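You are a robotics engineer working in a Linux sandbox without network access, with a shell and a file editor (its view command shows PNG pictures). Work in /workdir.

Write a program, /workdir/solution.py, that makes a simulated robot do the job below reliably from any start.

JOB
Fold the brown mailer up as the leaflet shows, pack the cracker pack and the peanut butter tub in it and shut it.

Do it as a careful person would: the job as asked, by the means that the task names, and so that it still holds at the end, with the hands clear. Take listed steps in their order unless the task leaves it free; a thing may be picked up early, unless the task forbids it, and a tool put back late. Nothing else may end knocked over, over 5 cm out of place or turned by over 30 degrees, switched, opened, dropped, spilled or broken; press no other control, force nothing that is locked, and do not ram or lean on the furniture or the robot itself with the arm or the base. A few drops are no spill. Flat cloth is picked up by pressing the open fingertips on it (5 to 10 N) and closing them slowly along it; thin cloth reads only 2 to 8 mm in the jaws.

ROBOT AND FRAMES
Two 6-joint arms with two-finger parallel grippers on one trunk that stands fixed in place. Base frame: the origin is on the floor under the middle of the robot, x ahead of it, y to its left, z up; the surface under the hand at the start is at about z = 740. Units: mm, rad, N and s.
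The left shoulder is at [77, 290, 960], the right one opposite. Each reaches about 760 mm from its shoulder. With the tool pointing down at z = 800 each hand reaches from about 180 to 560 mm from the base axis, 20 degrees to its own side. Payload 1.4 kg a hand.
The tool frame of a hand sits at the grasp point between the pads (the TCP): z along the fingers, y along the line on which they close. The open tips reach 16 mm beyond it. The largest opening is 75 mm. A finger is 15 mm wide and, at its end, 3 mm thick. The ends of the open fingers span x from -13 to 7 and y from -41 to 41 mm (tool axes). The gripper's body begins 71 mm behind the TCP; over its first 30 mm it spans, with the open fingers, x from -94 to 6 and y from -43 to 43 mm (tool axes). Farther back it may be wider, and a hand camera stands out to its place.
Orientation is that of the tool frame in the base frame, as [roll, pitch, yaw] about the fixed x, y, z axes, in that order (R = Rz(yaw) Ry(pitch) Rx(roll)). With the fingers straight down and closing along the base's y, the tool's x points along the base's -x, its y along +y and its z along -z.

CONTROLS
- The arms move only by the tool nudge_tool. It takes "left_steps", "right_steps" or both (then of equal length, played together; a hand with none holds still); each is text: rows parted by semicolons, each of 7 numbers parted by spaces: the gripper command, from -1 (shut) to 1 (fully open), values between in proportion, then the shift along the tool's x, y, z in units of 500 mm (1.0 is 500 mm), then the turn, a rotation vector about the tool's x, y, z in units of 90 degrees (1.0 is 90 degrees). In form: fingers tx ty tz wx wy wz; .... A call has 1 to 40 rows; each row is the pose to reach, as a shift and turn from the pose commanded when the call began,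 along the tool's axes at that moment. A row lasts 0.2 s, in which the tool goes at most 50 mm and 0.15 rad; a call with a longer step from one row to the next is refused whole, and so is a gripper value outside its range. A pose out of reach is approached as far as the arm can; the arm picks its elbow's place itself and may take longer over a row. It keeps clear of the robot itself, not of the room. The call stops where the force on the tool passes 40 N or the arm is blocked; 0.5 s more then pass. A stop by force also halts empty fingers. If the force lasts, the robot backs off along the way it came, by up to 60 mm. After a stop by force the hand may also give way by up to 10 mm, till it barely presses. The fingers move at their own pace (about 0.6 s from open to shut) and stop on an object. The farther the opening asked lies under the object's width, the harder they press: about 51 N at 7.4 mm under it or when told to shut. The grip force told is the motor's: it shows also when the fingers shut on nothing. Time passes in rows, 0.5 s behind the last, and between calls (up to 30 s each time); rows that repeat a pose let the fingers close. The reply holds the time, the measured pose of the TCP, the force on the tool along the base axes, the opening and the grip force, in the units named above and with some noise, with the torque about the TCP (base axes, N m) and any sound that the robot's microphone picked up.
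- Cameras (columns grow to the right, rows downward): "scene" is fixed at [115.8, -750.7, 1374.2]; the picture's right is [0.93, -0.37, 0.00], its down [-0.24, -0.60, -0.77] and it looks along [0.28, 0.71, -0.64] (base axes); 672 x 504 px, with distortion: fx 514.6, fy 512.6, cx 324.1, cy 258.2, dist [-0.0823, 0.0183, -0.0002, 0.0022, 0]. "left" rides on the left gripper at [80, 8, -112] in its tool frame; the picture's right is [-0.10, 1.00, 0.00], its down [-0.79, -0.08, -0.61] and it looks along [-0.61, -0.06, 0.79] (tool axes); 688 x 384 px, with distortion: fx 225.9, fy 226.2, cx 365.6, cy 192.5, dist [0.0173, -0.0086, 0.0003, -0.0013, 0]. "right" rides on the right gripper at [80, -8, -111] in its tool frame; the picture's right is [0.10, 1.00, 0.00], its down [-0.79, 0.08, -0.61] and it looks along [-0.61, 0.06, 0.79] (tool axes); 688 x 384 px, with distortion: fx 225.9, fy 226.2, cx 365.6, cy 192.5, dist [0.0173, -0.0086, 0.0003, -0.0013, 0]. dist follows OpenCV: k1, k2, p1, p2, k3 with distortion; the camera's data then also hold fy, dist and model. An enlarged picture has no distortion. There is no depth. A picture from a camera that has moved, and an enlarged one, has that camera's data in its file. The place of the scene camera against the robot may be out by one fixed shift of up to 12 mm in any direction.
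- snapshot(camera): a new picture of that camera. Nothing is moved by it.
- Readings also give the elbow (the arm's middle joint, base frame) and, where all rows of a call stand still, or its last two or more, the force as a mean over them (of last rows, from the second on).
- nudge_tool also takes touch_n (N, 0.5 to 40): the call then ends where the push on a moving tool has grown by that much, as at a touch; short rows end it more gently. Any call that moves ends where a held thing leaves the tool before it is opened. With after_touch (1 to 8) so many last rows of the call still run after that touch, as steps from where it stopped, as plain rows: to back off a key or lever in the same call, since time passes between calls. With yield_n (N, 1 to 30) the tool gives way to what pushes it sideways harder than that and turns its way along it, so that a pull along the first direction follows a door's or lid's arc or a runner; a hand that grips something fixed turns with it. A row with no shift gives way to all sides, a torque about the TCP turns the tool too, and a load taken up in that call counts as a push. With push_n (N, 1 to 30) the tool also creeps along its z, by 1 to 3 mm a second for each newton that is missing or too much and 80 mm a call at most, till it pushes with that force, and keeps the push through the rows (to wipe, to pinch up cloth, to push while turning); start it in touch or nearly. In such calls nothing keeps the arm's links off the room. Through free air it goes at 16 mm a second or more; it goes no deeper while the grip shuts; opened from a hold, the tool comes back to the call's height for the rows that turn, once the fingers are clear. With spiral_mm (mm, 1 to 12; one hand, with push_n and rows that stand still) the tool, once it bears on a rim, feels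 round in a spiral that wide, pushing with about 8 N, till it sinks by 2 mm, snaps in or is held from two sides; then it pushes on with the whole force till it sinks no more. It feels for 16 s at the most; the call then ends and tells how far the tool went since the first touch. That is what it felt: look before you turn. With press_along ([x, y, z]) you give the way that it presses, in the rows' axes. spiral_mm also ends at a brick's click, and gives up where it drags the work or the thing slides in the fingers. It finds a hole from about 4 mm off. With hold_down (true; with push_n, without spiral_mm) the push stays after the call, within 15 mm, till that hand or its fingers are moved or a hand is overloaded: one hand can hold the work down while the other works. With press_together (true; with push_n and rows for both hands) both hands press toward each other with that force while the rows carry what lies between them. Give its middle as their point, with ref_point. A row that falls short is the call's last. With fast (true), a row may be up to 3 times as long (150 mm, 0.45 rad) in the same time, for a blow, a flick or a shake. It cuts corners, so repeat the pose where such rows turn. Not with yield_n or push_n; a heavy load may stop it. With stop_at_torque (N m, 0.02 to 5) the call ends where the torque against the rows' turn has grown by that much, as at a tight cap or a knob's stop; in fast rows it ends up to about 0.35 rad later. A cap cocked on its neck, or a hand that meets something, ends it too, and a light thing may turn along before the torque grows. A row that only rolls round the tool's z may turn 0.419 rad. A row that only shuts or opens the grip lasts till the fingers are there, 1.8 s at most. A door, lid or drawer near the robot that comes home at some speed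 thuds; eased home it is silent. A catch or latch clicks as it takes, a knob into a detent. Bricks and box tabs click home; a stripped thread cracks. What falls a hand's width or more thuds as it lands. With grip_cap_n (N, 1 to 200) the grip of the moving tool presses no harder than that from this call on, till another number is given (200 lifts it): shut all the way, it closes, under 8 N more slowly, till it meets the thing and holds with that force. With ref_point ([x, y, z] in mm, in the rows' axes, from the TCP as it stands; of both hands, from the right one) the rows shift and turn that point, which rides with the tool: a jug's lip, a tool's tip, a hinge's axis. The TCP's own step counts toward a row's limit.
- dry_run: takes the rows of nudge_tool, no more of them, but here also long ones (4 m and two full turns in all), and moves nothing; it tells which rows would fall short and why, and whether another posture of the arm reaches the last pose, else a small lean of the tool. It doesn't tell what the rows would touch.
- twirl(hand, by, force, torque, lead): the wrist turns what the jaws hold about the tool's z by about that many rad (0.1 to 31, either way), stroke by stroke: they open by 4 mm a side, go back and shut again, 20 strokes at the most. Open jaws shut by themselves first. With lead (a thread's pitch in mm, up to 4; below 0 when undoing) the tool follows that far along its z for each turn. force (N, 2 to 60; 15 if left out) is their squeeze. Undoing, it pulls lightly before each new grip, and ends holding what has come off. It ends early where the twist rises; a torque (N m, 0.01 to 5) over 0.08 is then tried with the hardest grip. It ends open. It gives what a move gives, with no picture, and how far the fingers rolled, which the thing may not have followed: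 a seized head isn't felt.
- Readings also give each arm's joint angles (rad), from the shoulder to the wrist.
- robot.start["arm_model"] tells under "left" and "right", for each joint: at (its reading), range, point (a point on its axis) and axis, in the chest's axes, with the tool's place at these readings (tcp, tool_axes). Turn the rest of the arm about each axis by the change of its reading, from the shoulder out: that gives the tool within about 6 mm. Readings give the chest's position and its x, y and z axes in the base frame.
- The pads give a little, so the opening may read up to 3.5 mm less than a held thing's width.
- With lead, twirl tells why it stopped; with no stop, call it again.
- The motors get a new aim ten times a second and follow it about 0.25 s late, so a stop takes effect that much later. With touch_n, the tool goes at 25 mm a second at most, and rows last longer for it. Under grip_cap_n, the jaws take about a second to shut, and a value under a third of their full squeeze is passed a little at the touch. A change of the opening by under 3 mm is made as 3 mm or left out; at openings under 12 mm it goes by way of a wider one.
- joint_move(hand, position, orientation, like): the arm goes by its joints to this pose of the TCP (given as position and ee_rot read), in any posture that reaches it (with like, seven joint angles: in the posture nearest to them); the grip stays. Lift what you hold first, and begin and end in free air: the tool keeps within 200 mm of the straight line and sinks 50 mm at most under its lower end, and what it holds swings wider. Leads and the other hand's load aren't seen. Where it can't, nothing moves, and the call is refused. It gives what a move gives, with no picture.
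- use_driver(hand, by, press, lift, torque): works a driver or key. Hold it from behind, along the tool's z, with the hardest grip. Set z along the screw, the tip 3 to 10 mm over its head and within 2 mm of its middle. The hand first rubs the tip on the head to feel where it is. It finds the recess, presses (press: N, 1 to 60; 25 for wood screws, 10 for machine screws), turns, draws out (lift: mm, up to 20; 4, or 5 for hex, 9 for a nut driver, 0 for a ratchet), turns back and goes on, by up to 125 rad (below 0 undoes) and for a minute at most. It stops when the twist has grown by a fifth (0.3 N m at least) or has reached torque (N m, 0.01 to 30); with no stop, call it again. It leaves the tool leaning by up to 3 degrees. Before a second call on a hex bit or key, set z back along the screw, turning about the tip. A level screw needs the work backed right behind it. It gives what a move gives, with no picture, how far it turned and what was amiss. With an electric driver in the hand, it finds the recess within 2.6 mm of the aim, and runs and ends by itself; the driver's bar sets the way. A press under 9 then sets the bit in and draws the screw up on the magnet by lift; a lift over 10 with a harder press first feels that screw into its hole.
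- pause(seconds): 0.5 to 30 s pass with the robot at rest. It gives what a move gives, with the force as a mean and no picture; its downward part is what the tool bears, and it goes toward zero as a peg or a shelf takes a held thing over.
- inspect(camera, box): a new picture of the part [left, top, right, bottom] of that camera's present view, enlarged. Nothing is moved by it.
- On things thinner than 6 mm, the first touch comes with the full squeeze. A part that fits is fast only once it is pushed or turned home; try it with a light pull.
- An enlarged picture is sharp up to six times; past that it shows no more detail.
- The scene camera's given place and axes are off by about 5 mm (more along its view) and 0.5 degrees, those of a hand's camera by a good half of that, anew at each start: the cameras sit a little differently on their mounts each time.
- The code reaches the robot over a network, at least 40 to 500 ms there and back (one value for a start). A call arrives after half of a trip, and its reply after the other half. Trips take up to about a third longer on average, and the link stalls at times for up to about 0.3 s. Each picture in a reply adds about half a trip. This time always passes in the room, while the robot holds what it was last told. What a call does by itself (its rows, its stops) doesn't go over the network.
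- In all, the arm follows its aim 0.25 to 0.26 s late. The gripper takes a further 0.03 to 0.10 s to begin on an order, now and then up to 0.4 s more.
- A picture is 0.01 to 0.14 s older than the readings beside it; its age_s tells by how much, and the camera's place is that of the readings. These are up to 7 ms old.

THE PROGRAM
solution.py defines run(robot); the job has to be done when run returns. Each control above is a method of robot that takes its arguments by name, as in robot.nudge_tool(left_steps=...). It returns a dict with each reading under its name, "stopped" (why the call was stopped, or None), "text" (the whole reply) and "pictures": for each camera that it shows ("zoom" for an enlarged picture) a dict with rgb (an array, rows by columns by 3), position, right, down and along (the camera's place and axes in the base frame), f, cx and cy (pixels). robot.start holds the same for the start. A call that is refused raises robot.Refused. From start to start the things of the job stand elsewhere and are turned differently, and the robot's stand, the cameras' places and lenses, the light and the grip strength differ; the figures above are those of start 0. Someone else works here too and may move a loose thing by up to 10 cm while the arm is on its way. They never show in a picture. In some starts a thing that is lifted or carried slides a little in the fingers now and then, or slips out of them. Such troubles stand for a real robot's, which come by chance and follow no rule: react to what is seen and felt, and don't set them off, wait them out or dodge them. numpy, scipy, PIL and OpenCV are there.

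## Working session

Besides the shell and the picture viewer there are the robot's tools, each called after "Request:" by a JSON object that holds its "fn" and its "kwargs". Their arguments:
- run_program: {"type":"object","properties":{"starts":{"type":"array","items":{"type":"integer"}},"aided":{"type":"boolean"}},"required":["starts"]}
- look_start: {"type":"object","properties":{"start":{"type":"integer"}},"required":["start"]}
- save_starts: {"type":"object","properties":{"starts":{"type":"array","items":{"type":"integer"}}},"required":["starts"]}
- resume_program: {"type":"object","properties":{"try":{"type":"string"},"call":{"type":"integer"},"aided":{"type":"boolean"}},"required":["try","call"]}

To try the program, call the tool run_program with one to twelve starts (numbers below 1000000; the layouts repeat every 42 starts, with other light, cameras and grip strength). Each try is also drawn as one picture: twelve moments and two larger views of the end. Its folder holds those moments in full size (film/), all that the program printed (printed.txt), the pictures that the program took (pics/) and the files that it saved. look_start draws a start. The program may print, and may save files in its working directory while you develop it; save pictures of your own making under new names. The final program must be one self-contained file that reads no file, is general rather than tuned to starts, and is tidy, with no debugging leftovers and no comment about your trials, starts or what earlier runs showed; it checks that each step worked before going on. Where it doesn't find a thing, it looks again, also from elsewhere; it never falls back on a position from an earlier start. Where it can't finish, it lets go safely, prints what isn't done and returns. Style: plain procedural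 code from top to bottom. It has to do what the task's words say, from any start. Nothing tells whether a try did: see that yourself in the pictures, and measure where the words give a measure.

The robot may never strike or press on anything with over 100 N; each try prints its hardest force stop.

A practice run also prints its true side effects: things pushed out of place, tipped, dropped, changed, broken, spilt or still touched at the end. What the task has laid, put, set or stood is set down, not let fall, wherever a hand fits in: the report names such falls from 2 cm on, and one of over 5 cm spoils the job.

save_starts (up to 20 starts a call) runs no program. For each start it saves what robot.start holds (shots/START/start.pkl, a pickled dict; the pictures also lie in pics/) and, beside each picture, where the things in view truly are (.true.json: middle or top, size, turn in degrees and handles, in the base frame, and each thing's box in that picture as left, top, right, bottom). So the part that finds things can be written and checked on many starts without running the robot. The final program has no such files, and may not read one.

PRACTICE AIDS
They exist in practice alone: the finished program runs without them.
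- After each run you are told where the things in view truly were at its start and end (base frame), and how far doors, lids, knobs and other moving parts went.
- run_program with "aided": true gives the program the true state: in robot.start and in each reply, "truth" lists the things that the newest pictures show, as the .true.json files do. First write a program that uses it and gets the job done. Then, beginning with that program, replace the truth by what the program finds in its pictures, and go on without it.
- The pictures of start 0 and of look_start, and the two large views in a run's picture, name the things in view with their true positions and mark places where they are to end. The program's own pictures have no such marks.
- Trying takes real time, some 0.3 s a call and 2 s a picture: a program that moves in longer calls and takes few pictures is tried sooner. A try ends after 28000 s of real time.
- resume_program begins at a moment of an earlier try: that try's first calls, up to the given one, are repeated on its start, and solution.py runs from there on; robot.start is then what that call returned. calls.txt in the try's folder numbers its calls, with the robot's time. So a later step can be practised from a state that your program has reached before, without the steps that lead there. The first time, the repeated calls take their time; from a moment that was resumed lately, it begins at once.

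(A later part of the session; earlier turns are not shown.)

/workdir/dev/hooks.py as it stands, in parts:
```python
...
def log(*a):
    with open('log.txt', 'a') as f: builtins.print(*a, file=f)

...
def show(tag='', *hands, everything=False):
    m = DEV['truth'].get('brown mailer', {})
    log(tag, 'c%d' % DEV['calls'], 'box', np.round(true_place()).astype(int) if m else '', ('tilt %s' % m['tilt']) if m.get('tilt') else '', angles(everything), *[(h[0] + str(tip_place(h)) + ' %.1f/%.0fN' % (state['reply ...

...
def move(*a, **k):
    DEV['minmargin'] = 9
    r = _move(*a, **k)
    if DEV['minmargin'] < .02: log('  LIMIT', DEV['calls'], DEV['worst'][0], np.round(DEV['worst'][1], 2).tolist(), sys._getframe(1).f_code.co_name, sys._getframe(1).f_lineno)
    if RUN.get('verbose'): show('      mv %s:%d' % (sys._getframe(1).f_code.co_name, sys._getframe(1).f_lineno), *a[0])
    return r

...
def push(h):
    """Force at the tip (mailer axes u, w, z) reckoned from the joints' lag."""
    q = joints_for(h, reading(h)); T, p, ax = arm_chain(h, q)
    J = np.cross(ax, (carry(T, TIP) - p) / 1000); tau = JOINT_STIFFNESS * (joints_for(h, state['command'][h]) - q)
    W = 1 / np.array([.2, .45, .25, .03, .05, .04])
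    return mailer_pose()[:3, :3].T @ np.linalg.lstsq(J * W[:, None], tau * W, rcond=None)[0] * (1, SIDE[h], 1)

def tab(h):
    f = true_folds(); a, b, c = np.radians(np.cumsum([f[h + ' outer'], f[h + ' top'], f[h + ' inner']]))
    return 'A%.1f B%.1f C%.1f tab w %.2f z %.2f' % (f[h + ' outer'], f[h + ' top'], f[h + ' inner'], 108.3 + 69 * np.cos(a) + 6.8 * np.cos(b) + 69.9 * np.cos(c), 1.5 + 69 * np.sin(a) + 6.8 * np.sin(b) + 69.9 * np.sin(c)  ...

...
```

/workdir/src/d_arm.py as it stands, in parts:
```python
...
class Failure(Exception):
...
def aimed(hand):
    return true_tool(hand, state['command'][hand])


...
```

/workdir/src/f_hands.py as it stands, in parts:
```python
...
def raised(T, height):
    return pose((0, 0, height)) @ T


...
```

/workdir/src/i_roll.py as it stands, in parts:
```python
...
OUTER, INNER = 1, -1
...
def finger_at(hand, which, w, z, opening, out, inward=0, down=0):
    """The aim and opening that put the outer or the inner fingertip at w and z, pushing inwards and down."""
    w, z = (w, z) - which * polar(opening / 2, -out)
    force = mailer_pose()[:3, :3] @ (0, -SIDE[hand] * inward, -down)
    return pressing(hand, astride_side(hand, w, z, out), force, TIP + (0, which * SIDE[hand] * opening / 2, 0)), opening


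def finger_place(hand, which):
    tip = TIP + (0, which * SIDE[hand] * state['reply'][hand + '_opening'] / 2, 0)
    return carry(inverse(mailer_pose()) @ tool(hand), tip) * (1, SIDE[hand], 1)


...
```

```bash
cd /workdir; cat src/j_goods.py; cat dev/hooks.py dev/build.sh dev/tr.py dev/lg.sh dev/ev.sh
```

```text
# ---------------------------------------------------------------- the goods

PACK, TUB = 'cracker pack', 'peanut butter tub'
GRIP_HEIGHT = 4.0
RING = np.array([polar(1, degrees) for degrees in range(0, 360, 15)])
GOODS = {
    PACK: {'outline': np.array([(56, 28), (-56, 28), (-56, -28), (56, -28.0)]), 'width': 56, 'coloured': (0, 19),
           'hue': -1, 'hand': 'right', 'berth': 26},
    TUB: {'outline': 26 * RING, 'width': 52, 'coloured': (17, 24), 'hue': 1, 'hand': 'left', 'berth': 57}}


def footprint(name, place):
    return GOODS[name]['outline'] @ turn('z', place[2])[:2, :2].T + place[:2]


def on_level(view, where, height):
    """Where the rays through these pixels meet the level at this height."""
    T = camera_pose(view)
    rays = np.c_[where, np.ones(len(where))] @ np.linalg.inv(view['K']).T @ T[:3, :3].T
    return T[:2, 3] + rays[:, :2] * ((height - T[2, 3]) / np.minimum(rays[:, 2], -0.05))[:, None]


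def fit_good(view, name, contour, base):
    """The place (x, y, turn) that explains an outline in the picture, and the misfit in millimetres."""
    low, high = base + np.array(GOODS[name]['coloured'])
    eye, points = camera_pose(view)[:3, 3], on_level(view, contour, high)
    near_hidden = sample(cv2.dilate(view['hidden'], np.ones((5, 5)), borderValue=1), contour, 1.0) > 0.5
    clear = ~near_hidden[(points @ RING.T).argmax(0)]
    extent = (points @ RING.T).max(0)[clear]

    def misses(place):
        top = footprint(name, place)
        outline = np.vstack([top, eye[:2] + (top - eye[:2]) * (eye[2] - high) / (eye[2] - low)])
        return np.r_[(outline @ RING[clear].T).max(0) + place[3] - extent, 0.7 * place[3], 1e-3 * place[2]]

    if clear.sum() < 12:
        return None, np.inf
    fits = [least_squares(misses, (*points.mean(0), heading, 0), loss='soft_l1') for heading in (-60, 0, 60)]
    best = min(fits, key=lambda fit: fit.cost)
    return best.x[:3], np.sqrt(np.mean(best.fun ** 2))


def spot_good(view, name, near, radius, base):
    """The place of a good whose underside is at the height base, within radius of near; None if it doesn't show."""
    hue, found = GOODS[name]['hue'] * view['hue'], [(None, np.inf)]
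    around = cv2.medianBlur(cv2.resize(np.uint8(np.clip(hue * 40 + 128, 0, 255)), None, fx=0.125, fy=0.125), 41)
    contrast = hue - (cv2.resize(around, hue.shape[::-1]) - 128.0) / 40
    for level in (0.45, 0.7, 1.0):
        mask = cv2.morphologyEx(np.uint8((contrast > level) & (view['hidden'] < 0.5)), cv2.MORPH_CLOSE, np.ones((3, 3)))
        for contour in cv2.findContours(mask, cv2.RETR_EXTERNAL, cv2.CHAIN_APPROX_NONE)[0]:
            contour = np.float32(contour[:, 0])
            hull = cv2.convexHull(np.float32(on_level(view, contour, base + 20)))
            size = cv2.contourArea(hull) / cv2.contourArea(np.float32(GOODS[name]['outline']))
            if len(contour) > 25 and 0.5 < size < 2 and np.linalg.norm(hull[:, 0].mean(0) - near[:2]) < radius:
                found.append(fit_good(view, name, contour, base))
    place, misfit = min(found, key=lambda pair: pair[1])
    return place if misfit < 3.5 else None


def find_good(name):
    """Searches the table on the good's own side."""
    hand = GOODS[name]['hand']
    for x, y, z, lean in ((350, 350, 190, 20), (350, 480, 190, 20), (400, 290, 170, 30), (300, 310, 200, 0)):
        move({hand: (spot(hand, x, y, z, 0, 0, lean, ON_TABLE), 0)})
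        place = spot_good(take_view(hand), name, (450, SIDE[hand] * 370), 330, TABLE)
        if place is not None:
            return place
    raise Failure('the %s was not found' % name)


def over_good(name, place, height):
    """The hand across a good at place, its fingertips at this height, turned the way that the arm reaches best."""
    hand = GOODS[name]['hand']

    def across(yaw, level):
        return within_reach(hand, spot(hand, 0, 0, 0, yaw, frame=pose((*place[:2], level))))

    def ease(yaw):
        T = across(yaw, TABLE + 70)
        return min(joint_margin(hand, T), 0.4) - T[2, 2] - abs(yaw - 90) / 1000

    yaws = -SIDE[hand] * place[2] % 180 - np.array([0, 180]) if name == PACK else (90, 60, 30)
    return across(max(yaws, key=ease), height)


def holding(name):
    hand = GOODS[name]['hand']
    return state['opening'][hand] == 0 and abs(state['reply'][hand + '_opening'] - GOODS[name]['width']) < 6


def pick_up(name, place):
    """Takes a good from the table, looking at it from close by first, as it may have been moved."""
    hand = GOODS[name]['hand']
    for attempt in range(8):
        move({hand: (over_good(name, place, TABLE + 70) @ pose((-20, 0, 0)), 75)})
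        resync([hand])
        seen = spot_good(take_view(hand), name, place, 150, TABLE)
        steady = seen is not None and np.linalg.norm(seen[:2] - place[:2]) < 15
        place = find_good(name) if seen is None else seen
        if steady:
            grasp = over_good(name, place, TABLE + GRIP_HEIGHT)
            move({hand: raised(grasp, 36)}, step=25)
            settle({hand: raised(grasp, 34)})
            lag = (carry(aimed(hand), TIP) - carry(tool(hand), TIP)) * (1, 1, 0)
            move({hand: pose(lag) @ raised(grasp, -8 - attempt)}, step=6)
            set_grip(hand, 0, 12)
            move({hand: raised(grasp, 18)}, step=8)
            if holding(name):
                return
            set_grip(hand, 75)
            lift_off([hand], 60)
    raise Failure('the %s could not be picked up' % name)


def put_down(name, path):
    """Lowers a held good along path and, if it has got there, opens a little. Then the hand goes back up."""
    hand = GOODS[name]['hand']
    move({hand: path}, step=8)
    arrived = carry(tool(hand), TIP)[2] < carry(path[-1], TIP)[2] + 12
    if arrived:
        set_grip(hand, GOODS[name]['width'] + 10)
    move({hand: [raised(path[-1], 30), within_reach(hand, raised(path[-1], 85))]}, step=15)
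    return arrived


def set_aside(name):
    """Sets a held good on the table, well clear of the blank."""
    hand = GOODS[name]['hand']
    place = np.array([420, SIDE[hand] * (340 + GOODS[name]['outline'].max()), 90])
    move({hand: over_good(name, place, max(carry(tool(hand), TIP)[2], TABLE + 22))}, step=20)
    put_down(name, [over_good(name, place, TABLE + GRIP_HEIGHT)])


def clear_away(name):
    """Sets a good farther out if it lies where the blank's side will be worked on. Gives its place."""
    place = find_good(name)
    for _ in range(4):
        if (SIDE[GOODS[name]['hand']] * footprint(name, place)[:, 1]).min() > 320:
            return place
        pick_up(name, place)
        set_aside(name)
        place = find_good(name)
    raise Failure('the %s could not be moved out of the way' % name)


def over_tray(hand, w):
    """Above the tray, and so far to the front that the wrist stays clear of the upright lid."""
    return spot(hand, -35, w, 98, 90)


def beside_tray(hand):
    return spot(hand, -30, 300, 130, 60)


def spot_in_tray(name):
    """The good's u, w and turn in the tray, seen from over_tray; None if it isn't there."""
    hand = GOODS[name]['hand']
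    place = spot_good(take_view(hand), name, mailer_place(), 110, TABLE + CARD)
    if place is not None:
        u, v, _ = carry(inverse(mailer_pose()), (*place[:2], TABLE))
        return np.array([u, SIDE[hand] * v, (place[2] - mailer_place()[2]) % 180 - 90])


def lay_in_tray(name):
    hand, berth = GOODS[name]['hand'], GOODS[name]['berth']
    look(cameras=[hand])
    tip = carry(tool(hand), TIP)
    seen = spot_good(take_view(hand), name, tip, 70, tip[2] - GRIP_HEIGHT)
    offset = 0.0 if seen is None else np.clip((tip[:2] - seen[:2]) @ mailer_pose()[:2, 1] * SIDE[hand], -30, 30)
    entry, goal = (spot(hand, 4, w + offset, CARD + GRIP_HEIGHT + 2, 90, 0, 10) for w in (berth + 6, berth))
    move({hand: [raised(entry, 80), raised(entry, 35)]}, step=15)
    arrived = put_down(name, [raised(entry, 4), goal])
    move({hand: over_tray(hand, berth + 20)}, step=20)
    return arrived


def pack_good(name, place):
    """Lays a good on the tray's floor, so that the lid's wings and flap can go in beside it."""
    hand = GOODS[name]['hand']
    for _ in range(4):
        move({side: beside_tray(side) for side in HANDS})
        pick_up(name, place)
        way = [spot(hand, -35, w, z, 90) for w, z in ((310, 22), (230, 22), (190, 98))]
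        if move({hand: way + [over_tray(hand, GOODS[name]['berth'])]}, step=25) and holding(name):
            lay_in_tray(name)
        if holding(name):
            move({hand: way[::-1]}, step=25)
            set_aside(name)
        else:
            move({hand: (over_tray(hand, GOODS[name]['berth'] + 20), 75)})
            packed = spot_in_tray(name) is not None
            move({hand: [over_tray(hand, 190), beside_tray(hand)]})
            if packed:
                return
        place = find_good(name)
    raise Failure('the %s could not be packed' % name)

# ================================================================ development only
import pickle, os, time, sys, glob, builtins
np.set_printoptions(precision=1, suppress=True, linewidth=220)
DEV = {'calls': 0, 'truth': {}, 'fresh': {}, 'step': 0, 'minmargin': 9, 'shown': {}}
RUN = {'skip': 0, 'depth': 0, 'until': None, 'results': []}
SHORT = {'front wall': 'front', 'back wall': 'back', 'lid': 'lid', 'tuck flap': 'flap'}
for _h in HANDS:
    SHORT.update({_h + ' front ear': _h + ' front ear', _h + ' back ear': _h + ' back ear', _h + ' outer wall': _h + ' outer',
                  _h + ' wall top': _h + ' top', _h + ' inner wall': _h + ' inner', _h + ' lid wing': _h + ' wing'})
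ABBR = {n: (n[0].upper() if n != 'flap' else 'T') if ' ' not in n else ''.join(w[0] for w in n.split()) for n in NAMES[1:]}

def log(*a):
    with open('log.txt', 'a') as f: builtins.print(*a, file=f)

def print(*a):
    log('>>', *a); builtins.print(*a)

def note_truth(r):
    t = r.get('truth')
    if isinstance(t, dict): t = t['things']
    DEV['fresh'] = {}
    for x in t or []:
        n = x['name'].replace('brown mailer ', '')
        DEV['truth'][SHORT.get(n, n)] = DEV['fresh'][SHORT.get(n, n)] = x

def caller():
    f = sys._getframe(2); names = []
    while f:
        if f.f_code.co_name not in ('call', 'play', 'move', 'wrapped', 'run', '<module>', '<dictcomp>', '<listcomp>') and 'solution' in f.f_code.co_filename: names.append(f.f_code.co_name)
        f = f.f_back
    return '<'.join(names[:2])

class Proxy:
    def __init__(self, robot):
        self.robot = robot; self.start = robot.start; self.Refused = robot.Refused; note_truth(robot.start)
    def __getattr__(self, name):
        def call(**kw):
            try: r = getattr(self.robot, name)(**kw)
            except self.Refused as e:
                DEV['calls'] += 1; log('  REFUSED', DEV['calls'], name, caller(), str(e)[:150]); raise
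            DEV['calls'] += 1; DEV['time'] = r.get('time', DEV.get('time'))
            note_truth(r); trace(r)
            open('texts.txt', 'a').write('#%d %s %s\n%s\n' % (DEV['calls'], name, caller(), r['text'][:1800]))
            if r.get('stopped'): log('  STOP', DEV['calls'], caller(), r['stopped'][8:80])
            for l in r['text'].split('\n'):
                if 'out of reach' in l or 'would meet' in l: log('  REACH', DEV['calls'], caller(), l[:170])
                if l.startswith('heard'): log('  SOUND', DEV['calls'], l[:150])
            return r
        return call

def true_folds():
    return {n: DEV['truth'][n]['now'] for n in NAMES[1:] if n in DEV['truth']}

def true_place():
    m = DEV['truth'].get('brown mailer')
    return np.array([m['centre'][0], m['centre'][1], (m['yaw'] + 270) % 360 - 180]) if m else np.full(3, np.nan)

def true_good(name):
    m = DEV['truth'].get(name)
    return np.array([*m['centre'], m['yaw']]) if m else np.full(4, np.nan)

def angles(everything=False):
    now = true_folds(); new = {n: a for n, a in now.items() if abs(a - DEV['shown'].get(n, 0)) >= 1.5 or everything and abs(a) > 1.5}
    DEV['shown'].update(new)
    return ' '.join('%s=%.0f' % (ABBR[n], a) for n, a in new.items())

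def show(tag='', *hands, everything=False):
    m = DEV['truth'].get('brown mailer', {})
    log(tag, 'c%d' % DEV['calls'], 'box', np.round(true_place()).astype(int) if m else '', ('tilt %s' % m['tilt']) if m.get('tilt') else '', angles(everything), *[(h[0] + str(tip_place(h)) + ' %.1f/%.0fN' % (state['reply'][h + '_opening'], state['reply'][h + '_grip_force'])) for h in hands])

def kept():
    keep = {k: v for k, v in state.items() if k != 'robot'}
    keep['reply'] = {k: v for k, v in keep['reply'].items() if k != 'pictures'}
    return keep

def overlay(view, T, folds):
    im = view['rgb'].copy(); hid = view['hidden'] > .5; im[hid] = im[hid] * .7 + np.array([0, 0, 60])
    e = edges_in_view(view, T, folds)
    if len(e[0]):
        for p, q in zip(place_edges(view, e, T, folds)[2], edge_support(view, T, folds)[0]):
            cv2.circle(im, (int(p[0] * 16), int(p[1] * 16)), 12, (0, 255, 0) if q > .4 else (255, 0, 255), -1, cv2.LINE_AA, 4)
    return im

_open_view, _look, _fit_views, _reading_for, _move, _begin, _spot_good = open_view, look, fit_views, reading_for, move, begin, spot_good
def open_view(picture, camera):
    view = _open_view(picture, camera); view['call'] = DEV['calls']
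    RUN.setdefault('views', []).append(view); RUN['views'] = RUN['views'][-2:]
    pickle.dump((kept(), camera, DEV['truth'], list(DEV['fresh']), picture), open('view_%03d.pkl' % DEV['calls'], 'wb'))
    return view

def fit_views(views, ranges):
    s = _fit_views(views, ranges); RUN['supports'].append(round(float(s), 2)); return s

def look(ranges=None, cameras=HANDS):
    RUN['supports'] = []; t0 = time.process_time(); ok = _look(ranges, cameras); tf = true_folds(); views = RUN['views'][-len(cameras):]
    pickle.dump(([v['call'] for v in views], ranges, caller()), open('look_%03d.pkl' % DEV['calls'], 'wb'))
    for v in views: cv2.imwrite('fit_%03d.jpg' % v['call'], overlay(v, mailer_in(v), state['folds'])[:, :, ::-1])
    log('    look c%d %s' % (DEV['calls'], ''.join(c[0] for c in cameras)), 'ok' if ok else 'BAD', RUN['supports'], '%.0fs' % (time.process_time() - t0), 'err', mailer_place() - true_place(),
        ' '.join('%s=%.0f(%.0f)%s' % (ABBR[n], a, tf.get(n, np.nan), '!!' if abs(a - tf.get(n, a)) > 5 else '') for n, a in state['folds'].items() if n in (ranges or {}) or abs(a - tf.get(n, a)) > 3.5))
    return ok

def spot_good(view, name, near, radius, base):
    p = _spot_good(view, name, near, radius, base); t = true_good(name)
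    pickle.dump((view['call'], name, near, radius, base), open('good_%03d.pkl' % DEV['calls'], 'wb'))
    log('    good c%d %s' % (DEV['calls'], name[:6]), caller(), 'NONE' if p is None else np.r_[p[:2] - t[:2], (p[2] - t[3] + 90) % 180 - 90 if name == PACK else 0], 'true', t)
    return p

def reading_for(hand, T):
    m = joint_margin(hand, T)
    if m < DEV['minmargin']: DEV['minmargin'], DEV['worst'] = m, (hand, joints_for(hand, T))
    return _reading_for(hand, T)

def move(*a, **k):
    DEV['minmargin'] = 9
    r = _move(*a, **k)
    if DEV['minmargin'] < .02: log('  LIMIT', DEV['calls'], DEV['worst'][0], np.round(DEV['worst'][1], 2).tolist(), sys._getframe(1).f_code.co_name, sys._getframe(1).f_lineno)
    if RUN.get('verbose'): show('      mv %s:%d' % (sys._getframe(1).f_code.co_name, sys._getframe(1).f_lineno), *a[0])
    return r

def trace(r):
    if 'left_position' in r: DEV['last'] = {k: v for k, v in r.items() if k.startswith(('left_', 'right_'))}
    if 'last' not in DEV: return
    r = DEV['last']
    T = {h: true_tool(h, pose(r[h + '_position'], Rotation.from_euler('xyz', r[h + '_ee_rot']).as_matrix())) for h in HANDS}
    with open('trace.pkl', 'ab') as f:
        pickle.dump((DEV['calls'], DEV['truth'], list(DEV['fresh']), T, {h: r[h + '_opening'] for h in HANDS}, state['x'][66:].copy()), f)

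def push(h):
    """Force at the tip (mailer axes u, w, z) reckoned from the joints' lag."""
    q = joints_for(h, reading(h)); T, p, ax = arm_chain(h, q)
    J = np.cross(ax, (carry(T, TIP) - p) / 1000); tau = JOINT_STIFFNESS * (joints_for(h, state['command'][h]) - q)
    W = 1 / np.array([.2, .45, .25, .03, .05, .04])
    return mailer_pose()[:3, :3].T @ np.linalg.lstsq(J * W[:, None], tau * W, rcond=None)[0] * (1, SIDE[h], 1)

def tab(h):
    f = true_folds(); a, b, c = np.radians(np.cumsum([f[h + ' outer'], f[h + ' top'], f[h + ' inner']]))
    return 'A%.1f B%.1f C%.1f tab w %.2f z %.2f' % (f[h + ' outer'], f[h + ' top'], f[h + ' inner'], 108.3 + 69 * np.cos(a) + 6.8 * np.cos(b) + 69.9 * np.cos(c), 1.5 + 69 * np.sin(a) + 6.8 * np.sin(b) + 69.9 * np.sin(c) - 1.5 * abs(np.cos(c)))

def begin(robot):
    """On a resumed try: takes the state of the newest mark of this start that has the same time."""
    if robot.start.get('time', 0) < 0.5: return _begin(Proxy(robot))
    start = os.getcwd().split('_start')[-1]
    for f in sorted(glob.glob('/workdir/runs/*_start%s/mark_*.pkl' % start), reverse=True):
        keep, dev, results = pickle.load(open(f, 'rb'))
        r = keep['reply']
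        if abs(dev['time'] - robot.start['time']) < 1.5 and ('left_position' not in robot.start or all(np.linalg.norm(np.subtract(r[h + '_position'], robot.start[h + '_position'])) < 2 for h in HANDS)):
            DEV.update(dev); state.update(keep); state.setdefault("latched", set()); state['robot'] = Proxy(robot); RUN.update(skip=dev['step'], results=results); DEV['step'] = 0
            return log('RESUMED', f)
    raise SystemExit('no mark at %s' % robot.start['time'])

def wrap(name, top):
    inner = globals()[name]
    def wrapped(*a, **k):
        main = RUN['depth'] == 0 and sys._getframe(1).f_code.co_name in ('run', '<dictcomp>')
        if main:
            DEV['step'] += 1
            if DEV['step'] <= RUN['skip']: return RUN['results'][DEV['step'] - 1]
        RUN['depth'] += 1
        try: r = inner(*a, **k)
        finally: RUN['depth'] -= 1
        tag = name + ' ' + ' '.join(x if isinstance(x, str) else ''.join(y[0] for y in x) for x in a if isinstance(x, str) or isinstance(x, (list, tuple)) and x and isinstance(x[0], str))
        if main:
            RUN['results'] = RUN['results'][:DEV['step'] - 1] + [r]
            pickle.dump((kept(), DEV, RUN['results']), open('mark_%03d.pkl' % DEV['calls'], 'wb'))
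            show('== %s t=%.0f' % (tag, DEV['time']), everything=True)
            if RUN['until'] and tag.startswith(RUN['until']): raise Failure('stopped after ' + tag)
        elif top: show('  ' + tag + (' -> %s' % r if isinstance(r, (bool, np.bool_)) else ''))
        return r
    globals()[name] = wrapped

QUIET = ('measure', 'measure_lid', 'look', 'survey', 'shut_on_card')
for _n in re.findall(r'^def (\w+)\(', open(__file__ if '__file__' in globals() else '/workdir/solution.py').read().split('# =====')[0], re.M):
    if _n.startswith(('find_', 'survey', 'clear_', 'square_', 'fold_', 'make_room', 'hold_', 'roll_', 'change_', 'leave_', 'measure', 'pack_', 'bend_', 'shut_', 'prise', 'push_over', 'slide_',
                      'take_back', 'turn_back', 'lift_back', 'raise_', 'break_', 'seat_', 'pick_up', 'put_down', 'lower_', 'squeeze_', 'sweep_', 'press_lid', 'press_top', 'pinch', 'tuck_', 'draw_to', 'lay_in', 'set_aside', 'keep_tray')) and _n != 'prise_up':
        wrap(_n, _n not in QUIET and not _n.startswith('find_'))
#!/bin/bash
# dev/build.sh [until] [extra python]
cd /workdir; cat src/*.py dev/hooks.py > solution.py
[ -n "$1" ] && echo "RUN['until'] = '$1'" >> solution.py
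[ -n "$2" ] && echo "$2" >> solution.py
python3 -c "exec(compile(open('solution.py').read(),'solution.py','exec'),{})" && python3 -m pyflakes solution.py 2>/dev/null | head
"""python3 dev/tr.py RUN from to hands [folds..] : per call tip place (estimated frame), opening, box, folds"""
import sys,re; sys.path.insert(0,'/workdir/dev')
from draw import *
run=sys.argv[1]; tr=read_trace(run); txt=open(glob.glob('/workdir/runs/%s*/texts.txt'%run)[0]).read()
who={int(m[1]):m[2] for m in re.finditer(r'^#(\d+) \S+ (\S*)',txt,re.M)}
AB={n:((n[0].upper() if n!='flap' else 'T') if ' ' not in n else ''.join(w[0] for w in n.split())) for n in NAMES[1:]}
for c in range(int(sys.argv[2]),int(sys.argv[3])+1):
    if c not in tr: continue
    _,truth,fresh,tools,op,est=tr[c]; m=truth['brown mailer']; M=pose((*est[:2],740),turn('z',est[2]))
    s='%d %-14s box %.0f %.0f %.0f'%(c,who.get(c,'').split('<')[0][:14],*m['centre'][:2],m['yaw']+90)+(' tilt%s'%m['tilt'] if m.get('tilt') else '')
    for h in HANDS:
        if h[0] in sys.argv[4]: s+=' %s(%.1f %.1f %.1f) o%.1f'%(h[0],*(carry(inverse(M)@tools[h],TIP)*(1,SIDE[h],1)),op[h])
    print(s,' '.join('%s=%.0f'%(AB[n],truth[n]['now']) for n in NAMES[1:] if AB[n] in sys.argv[5:] and n in truth))
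#!/bin/bash
# dev/lg.sh RUN_start [from-pattern] : log without the plain good looks
f=$(ls -d /workdir/runs/$1*/log.txt | head -1)
awk -v p="${2:-.}" '$0~p{s=1} s' $f | grep -v -E '^    (good|look).* ok \[0\.[5-9][0-9]?(, [0-9.]+)*\] [0-9]+s err \[[^]]*\] *$' | cut -c1-${3:-170} | sed 's/  */ /g'
#!/bin/bash
# dev/ev.sh RUNprefix : only the notable events of each start
for d in /workdir/runs/$1*; do echo "#### $(basename $d)"; 
grep -E 'STOP|REACH|LIMIT|REFUSED|BAD|!!|^>>|-> False|NONE|^  prise|^  push_over|slide_mailer c|seat_tabs|roll_inner_wall [lr]|sweep_wings c|squeeze_corner c|tuck_flap c|^== (shut_lid|hold_back|pack_good p)|spot_in_tray' $d/log.txt | grep -v 'held thing' | sed -E 's/  */ /g; s/ err \[[^]]*\]//; s/hand out of reach, approached as far as the arm can//; s/ (l|r)(fe|be|o)=(89|90|91)//g' | cut -c1-${2:-130}; done
```

```bash
cd /workdir; python3 dev/tr.py 090_start53 190 210 lr F B ro rt ri rfe rbe; python3 dev/rolls.py 090; dev/ev.sh 090 | grep -E '####|STOP'
```

```text
190 leave_back_ear box 396 -7 1 l(58.6 105.4 53.3) o2.0 r(8.9 118.7 121.2) o36.0 F=89 B=50 rfe=92 rbe=91 ro=0 rt=0 ri=-0
191 stand_back     box 396 -7 1 l(58.4 105.5 53.3) o2.0 r(-29.8 154.5 129.7) o0.0 F=89 B=50 rfe=92 rbe=91 ro=0 rt=0 ri=-0
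192 turn_back_wall box 396 -7 1 l(23.4 107.9 35.6) o2.0 r(-29.7 154.4 129.7) o0.0 F=89 B=86 rfe=92 rbe=91 ro=0 rt=0 ri=-0
193 stand_back     box 396 -7 1 l(23.2 108.0 35.6) o2.0 r(-29.7 154.4 129.7) o0.0 F=89 B=86 rfe=92 rbe=91 ro=0 rt=0 ri=-0
194 take_view      box 396 -7 1 l(23.2 108.0 35.6) o2.0 r(-29.7 154.4 129.7) o0.0 F=89 B=86 rfe=92 rbe=91 ro=0 rt=0 ri=-0
195 raise_side     box 396 -7 1 tilt3 l(23.6 112.5 35.3) o2.0 r(-27.3 154.9 129.7) o0.0 F=89 B=87 rfe=92 rbe=91 ro=0 rt=0 ri=-0
196 raise_side     box 396 -7 1 tilt3 l(23.5 112.5 35.1) o2.0 r(1.9 246.9 49.4) o75.1 F=89 B=87 rfe=92 rbe=91 ro=0 rt=0 ri=-0
197 raise_side     box 396 -7 1 tilt3 l(23.5 112.5 35.1) o2.0 r(0.7 207.6 31.4) o75.1 F=89 B=87 rfe=92 rbe=91 ro=0 rt=0 ri=-0
198 raise_side     box 396 -7 1 l(22.4 108.9 35.2) o2.0 r(-0.0 207.2 39.8) o75.1 F=89 B=86 rfe=92 rbe=91 ro=7 rt=3 ri=3
199 raise_side     box 395 -7 0 l(22.6 108.8 35.2) o2.0 r(4.4 65.6 113.3) o75.1 F=89 B=86 rfe=92 rbe=91 ro=90 rt=7 ri=5
200 break_top_crea box 395 -7 0 l(22.6 108.9 35.2) o2.0 r(6.4 65.8 107.9) o75.1 F=89 B=86 rfe=92 rbe=91 ro=90 rt=9 ri=6
201 break_top_crea box 391 -3 -2 l(22.8 109.2 35.0) o2.0 r(-11.2 62.8 87.5) o74.8 F=89 B=86 rfe=93 rbe=93 ro=90 rt=8 ri=1
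202 break_top_crea box 391 -3 -2 l(22.8 109.2 35.0) o2.0 r(-8.6 63.9 89.7) o75.1 F=89 B=86 rfe=93 rbe=93 ro=90 rt=8 ri=1
203 turn_back_wall box 391 -3 -2 l(25.5 110.4 36.8) o2.0 r(-8.6 64.0 89.7) o75.1 F=89 B=84 rfe=93 rbe=93 ro=90 rt=8 ri=1
204 break_top_crea box 391 -3 -2 l(25.5 110.3 36.8) o2.0 r(-10.9 62.7 87.4) o74.8 F=89 B=84 rfe=97 rbe=93 ro=91 rt=8 ri=1
205 break_top_crea box 391 -3 -2 l(25.5 110.4 36.9) o2.0 r(1.1 148.5 176.5) o75.1 F=89 B=84 rfe=97 rbe=93 ro=91 rt=5 ri=1
206 take_view      box 391 -3 -2 l(25.5 110.4 36.9) o2.0 r(1.1 148.5 176.5) o75.1 F=89 B=84 rfe=97 rbe=93 ro=91 rt=5 ri=1
207 roll_inner_wal box 391 -3 -2 l(22.4 106.0 36.9) o2.0 r(4.9 207.6 105.1) o39.4 F=89 B=84 rfe=97 rbe=93 ro=46 rt=9 ri=5
208 roll_inner_wal box 392 15 -5 l(26.3 116.1 36.6) o2.0 r(-8.8 144.6 13.2) o19.4 F=92 B=84 rfe=90 rbe=92 ro=5 rt=94 ri=7
209 seat_tabs      box 392 16 -5 l(26.3 116.1 36.6) o2.0 r(-10.2 147.7 14.9) o19.0 F=92 B=84 rfe=90 rbe=92 ro=7 rt=90 ri=8
210 set_grip       box 392 15 -5 l(26.3 116.1 36.6) o2.0 r(-10.2 150.0 15.0) o13.9 F=92 B=84 rfe=90 rbe=92 ro=7 rt=91 ri=8
43 r c242 FB 90/87 ears 91/87 | brk FB 90/88 91/91 top 90/99/24 [-7  6 -5] | roll FB 90/89 90/70/106 [ 1  6 -4] | n 13 80/100
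43 l c281 FB 88/90 ears 89/90 | brk FB 88/90 90/90 top 88/98/15 [-1 -1  1] | roll FB 88/90 89/84/83 [ 0 -1  1] | n 7 80/100
45 r c211 FB 89/88 ears 91/89 | brk FB 89/89 91/91 top 89/99/22 [-9  7 -5] | roll FB 89/89 90/75/96 [-5  7 -4] | n 8 80/100
45 l c245 FB 89/89 ears 89/93 | brk FB 89/89 91/93 top 89/99/23 [-1  0  0] | roll FB 89/89 90/79/89 [ 0 -1  0] | n 8 80/100
46 r c182 FB 89/86 ears 92/89 | brk FB 89/86 92/92 top 90/99/16 [-10   7  -6] | roll FB 89/87 89/78/92 [-6  6 -6] | n 8 80/100
46 l c216 FB 89/87 ears 89/93 | brk FB 89/87 92/92 top 89/98/21 [-1 -1  0] | roll FB 89/87 90/80/88 [ 0 -1  0] | n 7 80/100
47 r c216 FB 86/88 ears 90/90 | brk FB 86/88 90/91 top 89/98/16 [-9  6 -5] | roll FB 86/88 89/75/96 [-6  7 -5] | n 13 80/100
47 l c255 FB 88/88 ears 92/93 | brk FB 88/88 92/92 top 88/99/20 [-1  0  1] | roll FB 88/88 90/75/96 [ 0 -1  0] | n 9 80/100
48 r c183 FB 89/87 ears 88/89 | brk FB 89/87 90/91 top 89/99/24 [-7  5 -4] | roll FB 89/88 90/79/90 [-5  4 -3] | n 9 80/100
48 l c218 FB 89/89 ears 89/92 | brk FB 89/89 90/92 top 89/98/22 [-1  0  0] | roll FB 89/89 89/78/92 [ 0 -1  0] | n 8 81/100
49 r c226 FB 90/88 ears 94/89 | brk FB 90/89 93/92 top 88/98/15 [-8  6 -5] | roll FB 90/89 90/69/109 [-1  5 -5] | n 9 80/100
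49 l c261 FB 90/89 ears 90/93 | brk FB 90/89 90/92 top 88/99/22 [0 0 0] | roll FB 90/89 89/76/94 [2 0 0] | n 8 80/100
50 r c203 FB 89/86 ears 88/90 | brk FB 89/86 90/91 top 89/98/29 [-9  7 -5] | roll FB 89/87 90/79/100 [-1  6 -4] | n 7 81/99
50 l c236 FB 89/87 ears 92/93 | brk FB 89/87 92/92 top 89/98/24 [-1 -1  1] | roll FB 89/87 90/74/97 [ 1 -1  0] | n 8 80/100
53 r c195 FB 89/86 ears 92/91 | brk FB 89/86 93/93 top 90/8/1 [-5  4 -3] | roll FB 92/84 5/94/7 [-4 22 -6] | n 25 91/8
54 r c199 FB 89/86 ears 91/89 | brk FB 89/86 91/91 top 90/100/16 [-8  7 -5] | roll FB 89/87 90/80/99 [-2  7 -5] | n 7 82/99
54 l c232 FB 89/88 ears 92/93 | brk FB 89/88 92/93 top 89/98/20 [0 0 1] | roll FB 89/88 89/79/89 [2 0 0] | n 7 81/99
56 r c184 FB 89/87 ears 91/90 | brk FB 89/88 90/91 top 89/99/28 [-9  6 -4] | roll FB 89/88 90/79/100 [ 0  5 -3] | n 9 82/98
56 l c219 FB 89/89 ears 92/93 | brk FB 89/89 92/93 top 89/98/22 [-1  0  0] | roll FB 89/89 90/79/100 [ 3  0 -1] | n 7 81/99
59 r c235 FB 89/87 ears 92/88 | brk FB 89/88 92/92 top 89/98/17 [-7  4 -4] | roll FB 89/88 90/76/95 [-4  5 -4] | n 8 80/100
59 l c269 FB 89/89 ears 91/92 | brk FB 89/89 91/91 top 88/98/24 [0 0 0] | roll FB 89/89 90/75/95 [ 1 -1  0] | n 8 80/100
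60 r c190 FB 89/86 ears 93/90 | brk FB 89/86 93/90 top 89/98/24 [-9  7 -5] | roll FB 89/86 90/76/95 [-6  8 -5] | n 14 80/100
60 l c230 FB 89/87 ears 92/95 | brk FB 89/87 92/91 top 89/98/24 [ 0 -1  0] | roll FB 89/87 90/77/93 [ 2 -1  0] | n 11 80/100
#### 090_start43
#### 090_start45
#### 090_start46
#### 090_start47
 STOP 49 prise<prise_up in row 4 (left hand): the force on the tool passed its limit at 40 N (th
#### 090_start48
#### 090_start49
#### 090_start50
#### 090_start53
#### 090_start54
 STOP 115 prise<prise_up in row 5 (right hand): the force on the tool passed its limit at 40 N (t
#### 090_start56
#### 090_start59
#### 090_start60
```

```bash
cd /workdir; ls runs/090_start53/ | head -30; ls runs/090_start53/film; cat dev/rolls.py
```

```text
calls.txt
film
film.png
fit_005.jpg
fit_006.jpg
fit_032.jpg
fit_033.jpg
fit_035.jpg
fit_036.jpg
fit_045.jpg
fit_046.jpg
fit_055.jpg
fit_056.jpg
fit_067.jpg
fit_068.jpg
fit_079.jpg
fit_080.jpg
fit_091.jpg
fit_092.jpg
fit_103.jpg
fit_104.jpg
fit_114.jpg
fit_115.jpg
fit_128.jpg
fit_129.jpg
fit_142.jpg
fit_143.jpg
fit_156.jpg
fit_157.jpg
fit_170.jpg
00_0s.png
01_33s.png
02_56s.png
03_79s.png
04_103s.png
05_141s.png
06_169s.png
07_214s.png
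08_268s.png
09_338s.png
10_420s.png
11_513s.png
import sys,re; sys.path.insert(0,'/workdir/dev')
from draw import *
for d in sorted(glob.glob('/workdir/runs/%s*'%sys.argv[1])):
    tr=read_trace(d.split('/')[-1]) if False else {}
    with open(d+'/trace.pkl','rb') as f:
        while True:
            try: r=pickle.load(f); tr[r[0]]=r
            except EOFError: break
    who={int(m[1]):m[2] for m in re.finditer(r'^#(\d+) \S+ (\S*)',open(d+'/texts.txt').read(),re.M)}
    cs=[c for c in who if who[c].startswith('raise_side') and not who.get(c-1,'').startswith('raise_side')]
    for c in cs:
        h='right' if c==cs[0] else 'left'; f=lambda k,*n:'/'.join('%.0f'%tr[k][1][x if x in('front','back') else h+' '+x]['now'] for x in n)
        box=lambda k:np.array([*tr[k][1]['brown mailer']['centre'][:2],tr[k][1]['brown mailer']['yaw']])
        b=[k for k in who if k>c and who[k].startswith('break_top')][1]; r=[k for k in who if k>c and who[k].startswith('roll_inner')][1]
        e=[k for k in who if k>c and 'leave_side' in who[k]][0]
        print(d.split('start')[1].ljust(2),h[0],'c%d'%c,'FB',f(c-1,'front','back'),'ears',f(c-1,'front ear','back ear'),'| brk FB',f(b,'front','back'),f(b,'front ear','back ear'),'top',f(b,'outer','top','inner'),np.round(box(b)-box(c-1)).astype(int),'| roll FB',f(r,'front','back'),f(r,'outer','top','inner'),np.round(box(r)-box(c-1)).astype(int),'| n',e-r,f(e-1,'top','inner'))
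        if len(sys.argv)>2:
            out=[]
            for k in (b-1,b,r):
                _,truth,fresh,tools,op,est=tr[k]; M=pose((*est[:2],740),turn('z',est[2])); 
                out.append(np.round(carry(inverse(M)@tools[h],TIP+(0,SIDE[h]*op[h]/2,0))*(1,SIDE[h],1),1).tolist())
            print('      outer finger',out)
```

```bash
cd /workdir; python3 dev/rolls.py 090 x | grep -A1 ' r c' | grep outer; grep -E 'look c(1[6-9][0-9]|20)' runs/090_start53/log.txt; python3 dev/draw.py 090_start53 199,201,204 rft 1.6
```

```text
      outer finger [[7.9, 101.7, 95.8], [-13.9, 79.2, 65.6], [2.5, 110.4, 22.7]]
      outer finger [[8.7, 101.9, 94.4], [-15.6, 78.4, 65.1], [2.0, 107.0, 23.2]]
      outer finger [[7.8, 103.2, 94.4], [-15.8, 79.5, 67.0], [0.7, 111.2, 22.7]]
      outer finger [[8.5, 100.9, 94.9], [-13.1, 79.6, 67.3], [3.0, 107.8, 23.9]]
      outer finger [[7.3, 102.5, 94.4], [-16.8, 80.5, 63.6], [1.3, 109.3, 21.5]]
      outer finger [[8.7, 101.1, 94.4], [-14.4, 79.3, 65.8], [1.2, 111.6, 23.1]]
      outer finger [[8.4, 103.6, 93.9], [-18.8, 79.9, 63.0], [0.4, 113.2, 21.8]]
      outer finger [[7.2, 100.5, 93.7], [-11.5, 98.2, 75.4], [-9.1, 154.1, 14.9]]
      outer finger [[8.9, 102.0, 94.0], [-14.6, 79.4, 66.4], [4.9, 109.3, 22.6]]
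      outer finger [[7.0, 102.8, 95.4], [-21.4, 78.3, 61.5], [4.4, 107.9, 24.4]]
      outer finger [[8.1, 100.3, 94.5], [-11.7, 78.9, 65.8], [1.5, 105.9, 22.7]]
      outer finger [[8.8, 104.2, 93.6], [-18.1, 78.9, 64.3], [0.2, 109.2, 22.6]]
    look c171 lr ok [0.7] 2s err [-15.8  -0.7  -0. ] F=90(89) rfe=93(92)
    look c183 l ok [0.68] 1s err [-14.8   0.1  -0. ] L=-4(0) B=51(50)
    look c194 r ok [0.69] 1s err [-14.6  -0.7  -0.6] B=87(86)
    look c206 r ok [0.5, 0.51, 0.51] 1s err [-12.    1.1  -0.5] rfe=91(97)!! B=87(84) ro=48(91)!! rt=51(5)!!
```

View /workdir/runs/090_start53/fit_206.jpg

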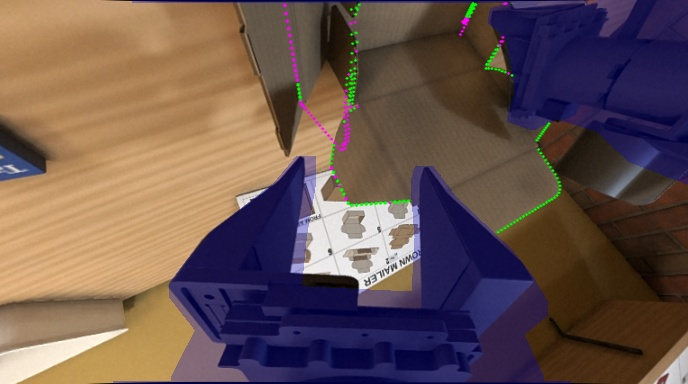

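```bash
cd /workdir; cat > /tmp/x.py <<'EOF'
def break_top_crease(hand):
    def rep(t): show('     %s f%s F%s' % (t, finger_place(hand, OUTER), push(hand)), everything=False); log('        ', tab(hand))
    move({hand: raised(aimed(hand), 90 - finger_place(hand, OUTER)[2])}, step=5); rep('lvl')
    for w, z, inward, down in ((105, 88, 6, 6), (101, 86, 8, 12), (96, 83, 7, 14), (92, 77, 4, 15)):
        move({hand: finger_at(hand, OUTER, w, z, 75, 20, inward, down)}, step=5); rep('push')
    raise Failure('x')
EOF
dev/build.sh "" "$(cat /tmp/x.py)"; tail -3 runs/090_start53/calls.txt
```

```text
239 509.3 s nudge_tool
240 511.3 s nudge_tool
241 513.3 s nudge_tool
```

Request:
{"fn": "resume_program", "kwargs": {"try": "090_start53", "call": 194, "aided": true}}

```text
start 53: the program ran to its end; ended at 432 s after 16 calls; force stops 0; side effects: none; picture: runs/091_start53/film.png
truly, at the start (base frame, mm): brown mailer middle [426.0, 3.0, 741.0], turned -57.0 degrees; cracker pack middle [443.0, -452.0, 749.0], turned -103.0 degrees; brown mailer inside top [429.0, 6.0, 743.0], turned -57.0 degrees; peanut butter tub middle [451.0, 248.0, 752.0], turned -118.0 degrees; orange t-shirt middle [365.0, -778.0, 768.0], its own corners (two of the hem, then the upper outer ends) [[367.0, -734.0, 742.0], [355.0, -804.0, 741.0], [431.0, -755.0, 751.0], [395.0, -704.0, 741.0]], the middle of its top edge [399.0, -722.0, 754.0], 19% lying open; brown mailer left inner wall middle [308.0, 187.0, 741.0], turned to 0.0 degrees (shut 90.0, open 0.0); brown mailer left wall top middle [328.0, 155.0, 741.0], turned to 0.0 degrees (shut 90.0, open 0.0); brown mailer left back ear middle [436.0, 171.0, 741.0], turned to 0.0 degrees (shut 90.0, open 0.0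); brown mailer left outer wall middle [348.0, 124.0, 741.0], turned to 0.0 degrees (shut 90.0, open 0.0); brown mailer left lid wing middle [528.0, 216.0, 741.0], turned to 0.0 degrees (shut 90.0, open 0.0); brown mailer right front ear middle [415.0, -164.0, 741.0], turned to -0.0 degrees (shut 90.0, open 0.0)
truly, at the end (base frame, mm): brown mailer middle [384.0, 29.0, 742.0], turned -100.0 degrees; cracker pack middle [443.0, -452.0, 749.0], turned -103.0 degrees; brown mailer inside top [388.0, 28.0, 743.0], turned -100.0 degrees; peanut butter tub middle [436.0, 370.0, 752.0], turned -118.0 degrees; brown mailer left inner wall middle [422.0, 244.0, 742.0], turned to -0.1 degrees (shut 90.0, open 0.0); brown mailer right inner wall middle [359.0, -110.0, 834.0], turned to 1.5 degrees (shut 90.0, open 0.0); brown mailer left wall top middle [416.0, 207.0, 742.0], turned to 0.1 degrees (shut 90.0, open 0.0); brown mailer left front ear middle [366.0, 139.0, 775.0], turned to 89.1 degrees (shut 90.0, open 0.0); brown mailer right wall top middle [357.0, -120.0, 799.0], turned to 53.1 degrees (shut 90.0, open 0.0); brown mailer left outer wall middle [409.0, 170.0, 742.0], turned to 0.0 degrees (shut 90.0, open 0.0); brown mailer right outer wall middle [361.0, -99.0, 768.0], turned to 50.9 degrees (shut 90.0, open 0.0); brown mailer left back ear middle [473.0, 118.0, 786.0], turned to 93.8 degrees (shut 90.0, open 0.0); brown mailer right front ear middle [329.0, -67.0, 775.0], turned to 91.4 degrees (shut 90.0, open 0.0); brown mailer right back ear middle [437.0, -87.0, 786.0], turned to 90.4 degrees (shut 90.0, open 0.0); brown mailer right lid wing middle [530.0, -122.0, 828.0], turned to 0.1 degrees (shut 90.0, open 0.0); brown mailer front wall middle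 [318.0, 41.0, 776.0], turned to 89.0 degrees (shut 90.0, open 0.0)
truly, parts that move: brown mailer left inner wall turns from 90 (shut) to 0 (open) degrees: 0 at the start, -0.1 to 0 on the way, -0.1 at the end; brown mailer left wall top turns from 90 (shut) to 0 (open) degrees: 0 at the start, 0 to 0.2 on the way, 0.1 at the end; brown mailer left back ear turns from 90 (shut) to 0 (open) degrees: 0 at the start, 0 to 165.6 on the way, 93.8 at the end; brown mailer left outer wall turns from 90 (shut) to 0 (open) degrees: 0 at the start, 0 to 3.6 on the way, 0 at the end; brown mailer left lid wing turns from 90 (shut) to 0 (open) degrees: 0 at the start, 0 to 0.3 on the way, 0.3 at the end; brown mailer right front ear turns from 90 (shut) to 0 (open) degrees: -0 at the start, -41.4 to 164.8 on the way, 91.4 at the end; brown mailer front wall turns from 90 (shut) to 0 (open) degrees: 0 at the start, 0 to 149.7 on the way, 89 at the end; brown mailer left front ear turns from 90 (shut) to 0 (open) degrees: -0 at the start, -41.4 to 161 on the way, 89.1 at the end
Not done: x
```

```bash
cd /workdir; cat runs/091_start53/log.txt | cut -c1-200
```

```text
RESUMED /workdir/runs/090_start53/mark_194.pkl
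  raise_side right c199 box [395  -7   0]  ro=90 rt=7 ri=5
     lvl f[  7.5 100.9  93.7] F[ 2.4 -4.1 -4.7] c200 box [395  -6   0]  
         A90.4 B7.9 C5.6 tab w 90.04 z 144.72
     push f[ 3.8 96.4 90.6] F[-0.9 -4.9 -4. ] c201 box [394  -6  -1]  lbe=91 rt=14 ri=9
         A90.4 B13.7 C8.7 tab w 79.07 z 140.95
     push f[-6.4 83.7 81.3] F[-1.  -4.8 -6.4] c202 box [389  -2  -3]  lbe=94 rt=51
         A90.4 B50.8 C9.8 tab w 41.38 z 107.34
     push f[-6.9 81.2 75.3] F[-1.6 -3.7 -7.2] c203 box [389  -2  -3]  rt=73
         A90.4 B73.3 C8.8 tab w 31.99 z 80.04
     push f[-9.7 80.6 67.4] F[-1.7 -1.  -7.7] c204 box [389  -2  -3]  rt=99
         A90.3 B98.9 C9.0 tab w 34.82 z 46.15
>> Not done: x
```

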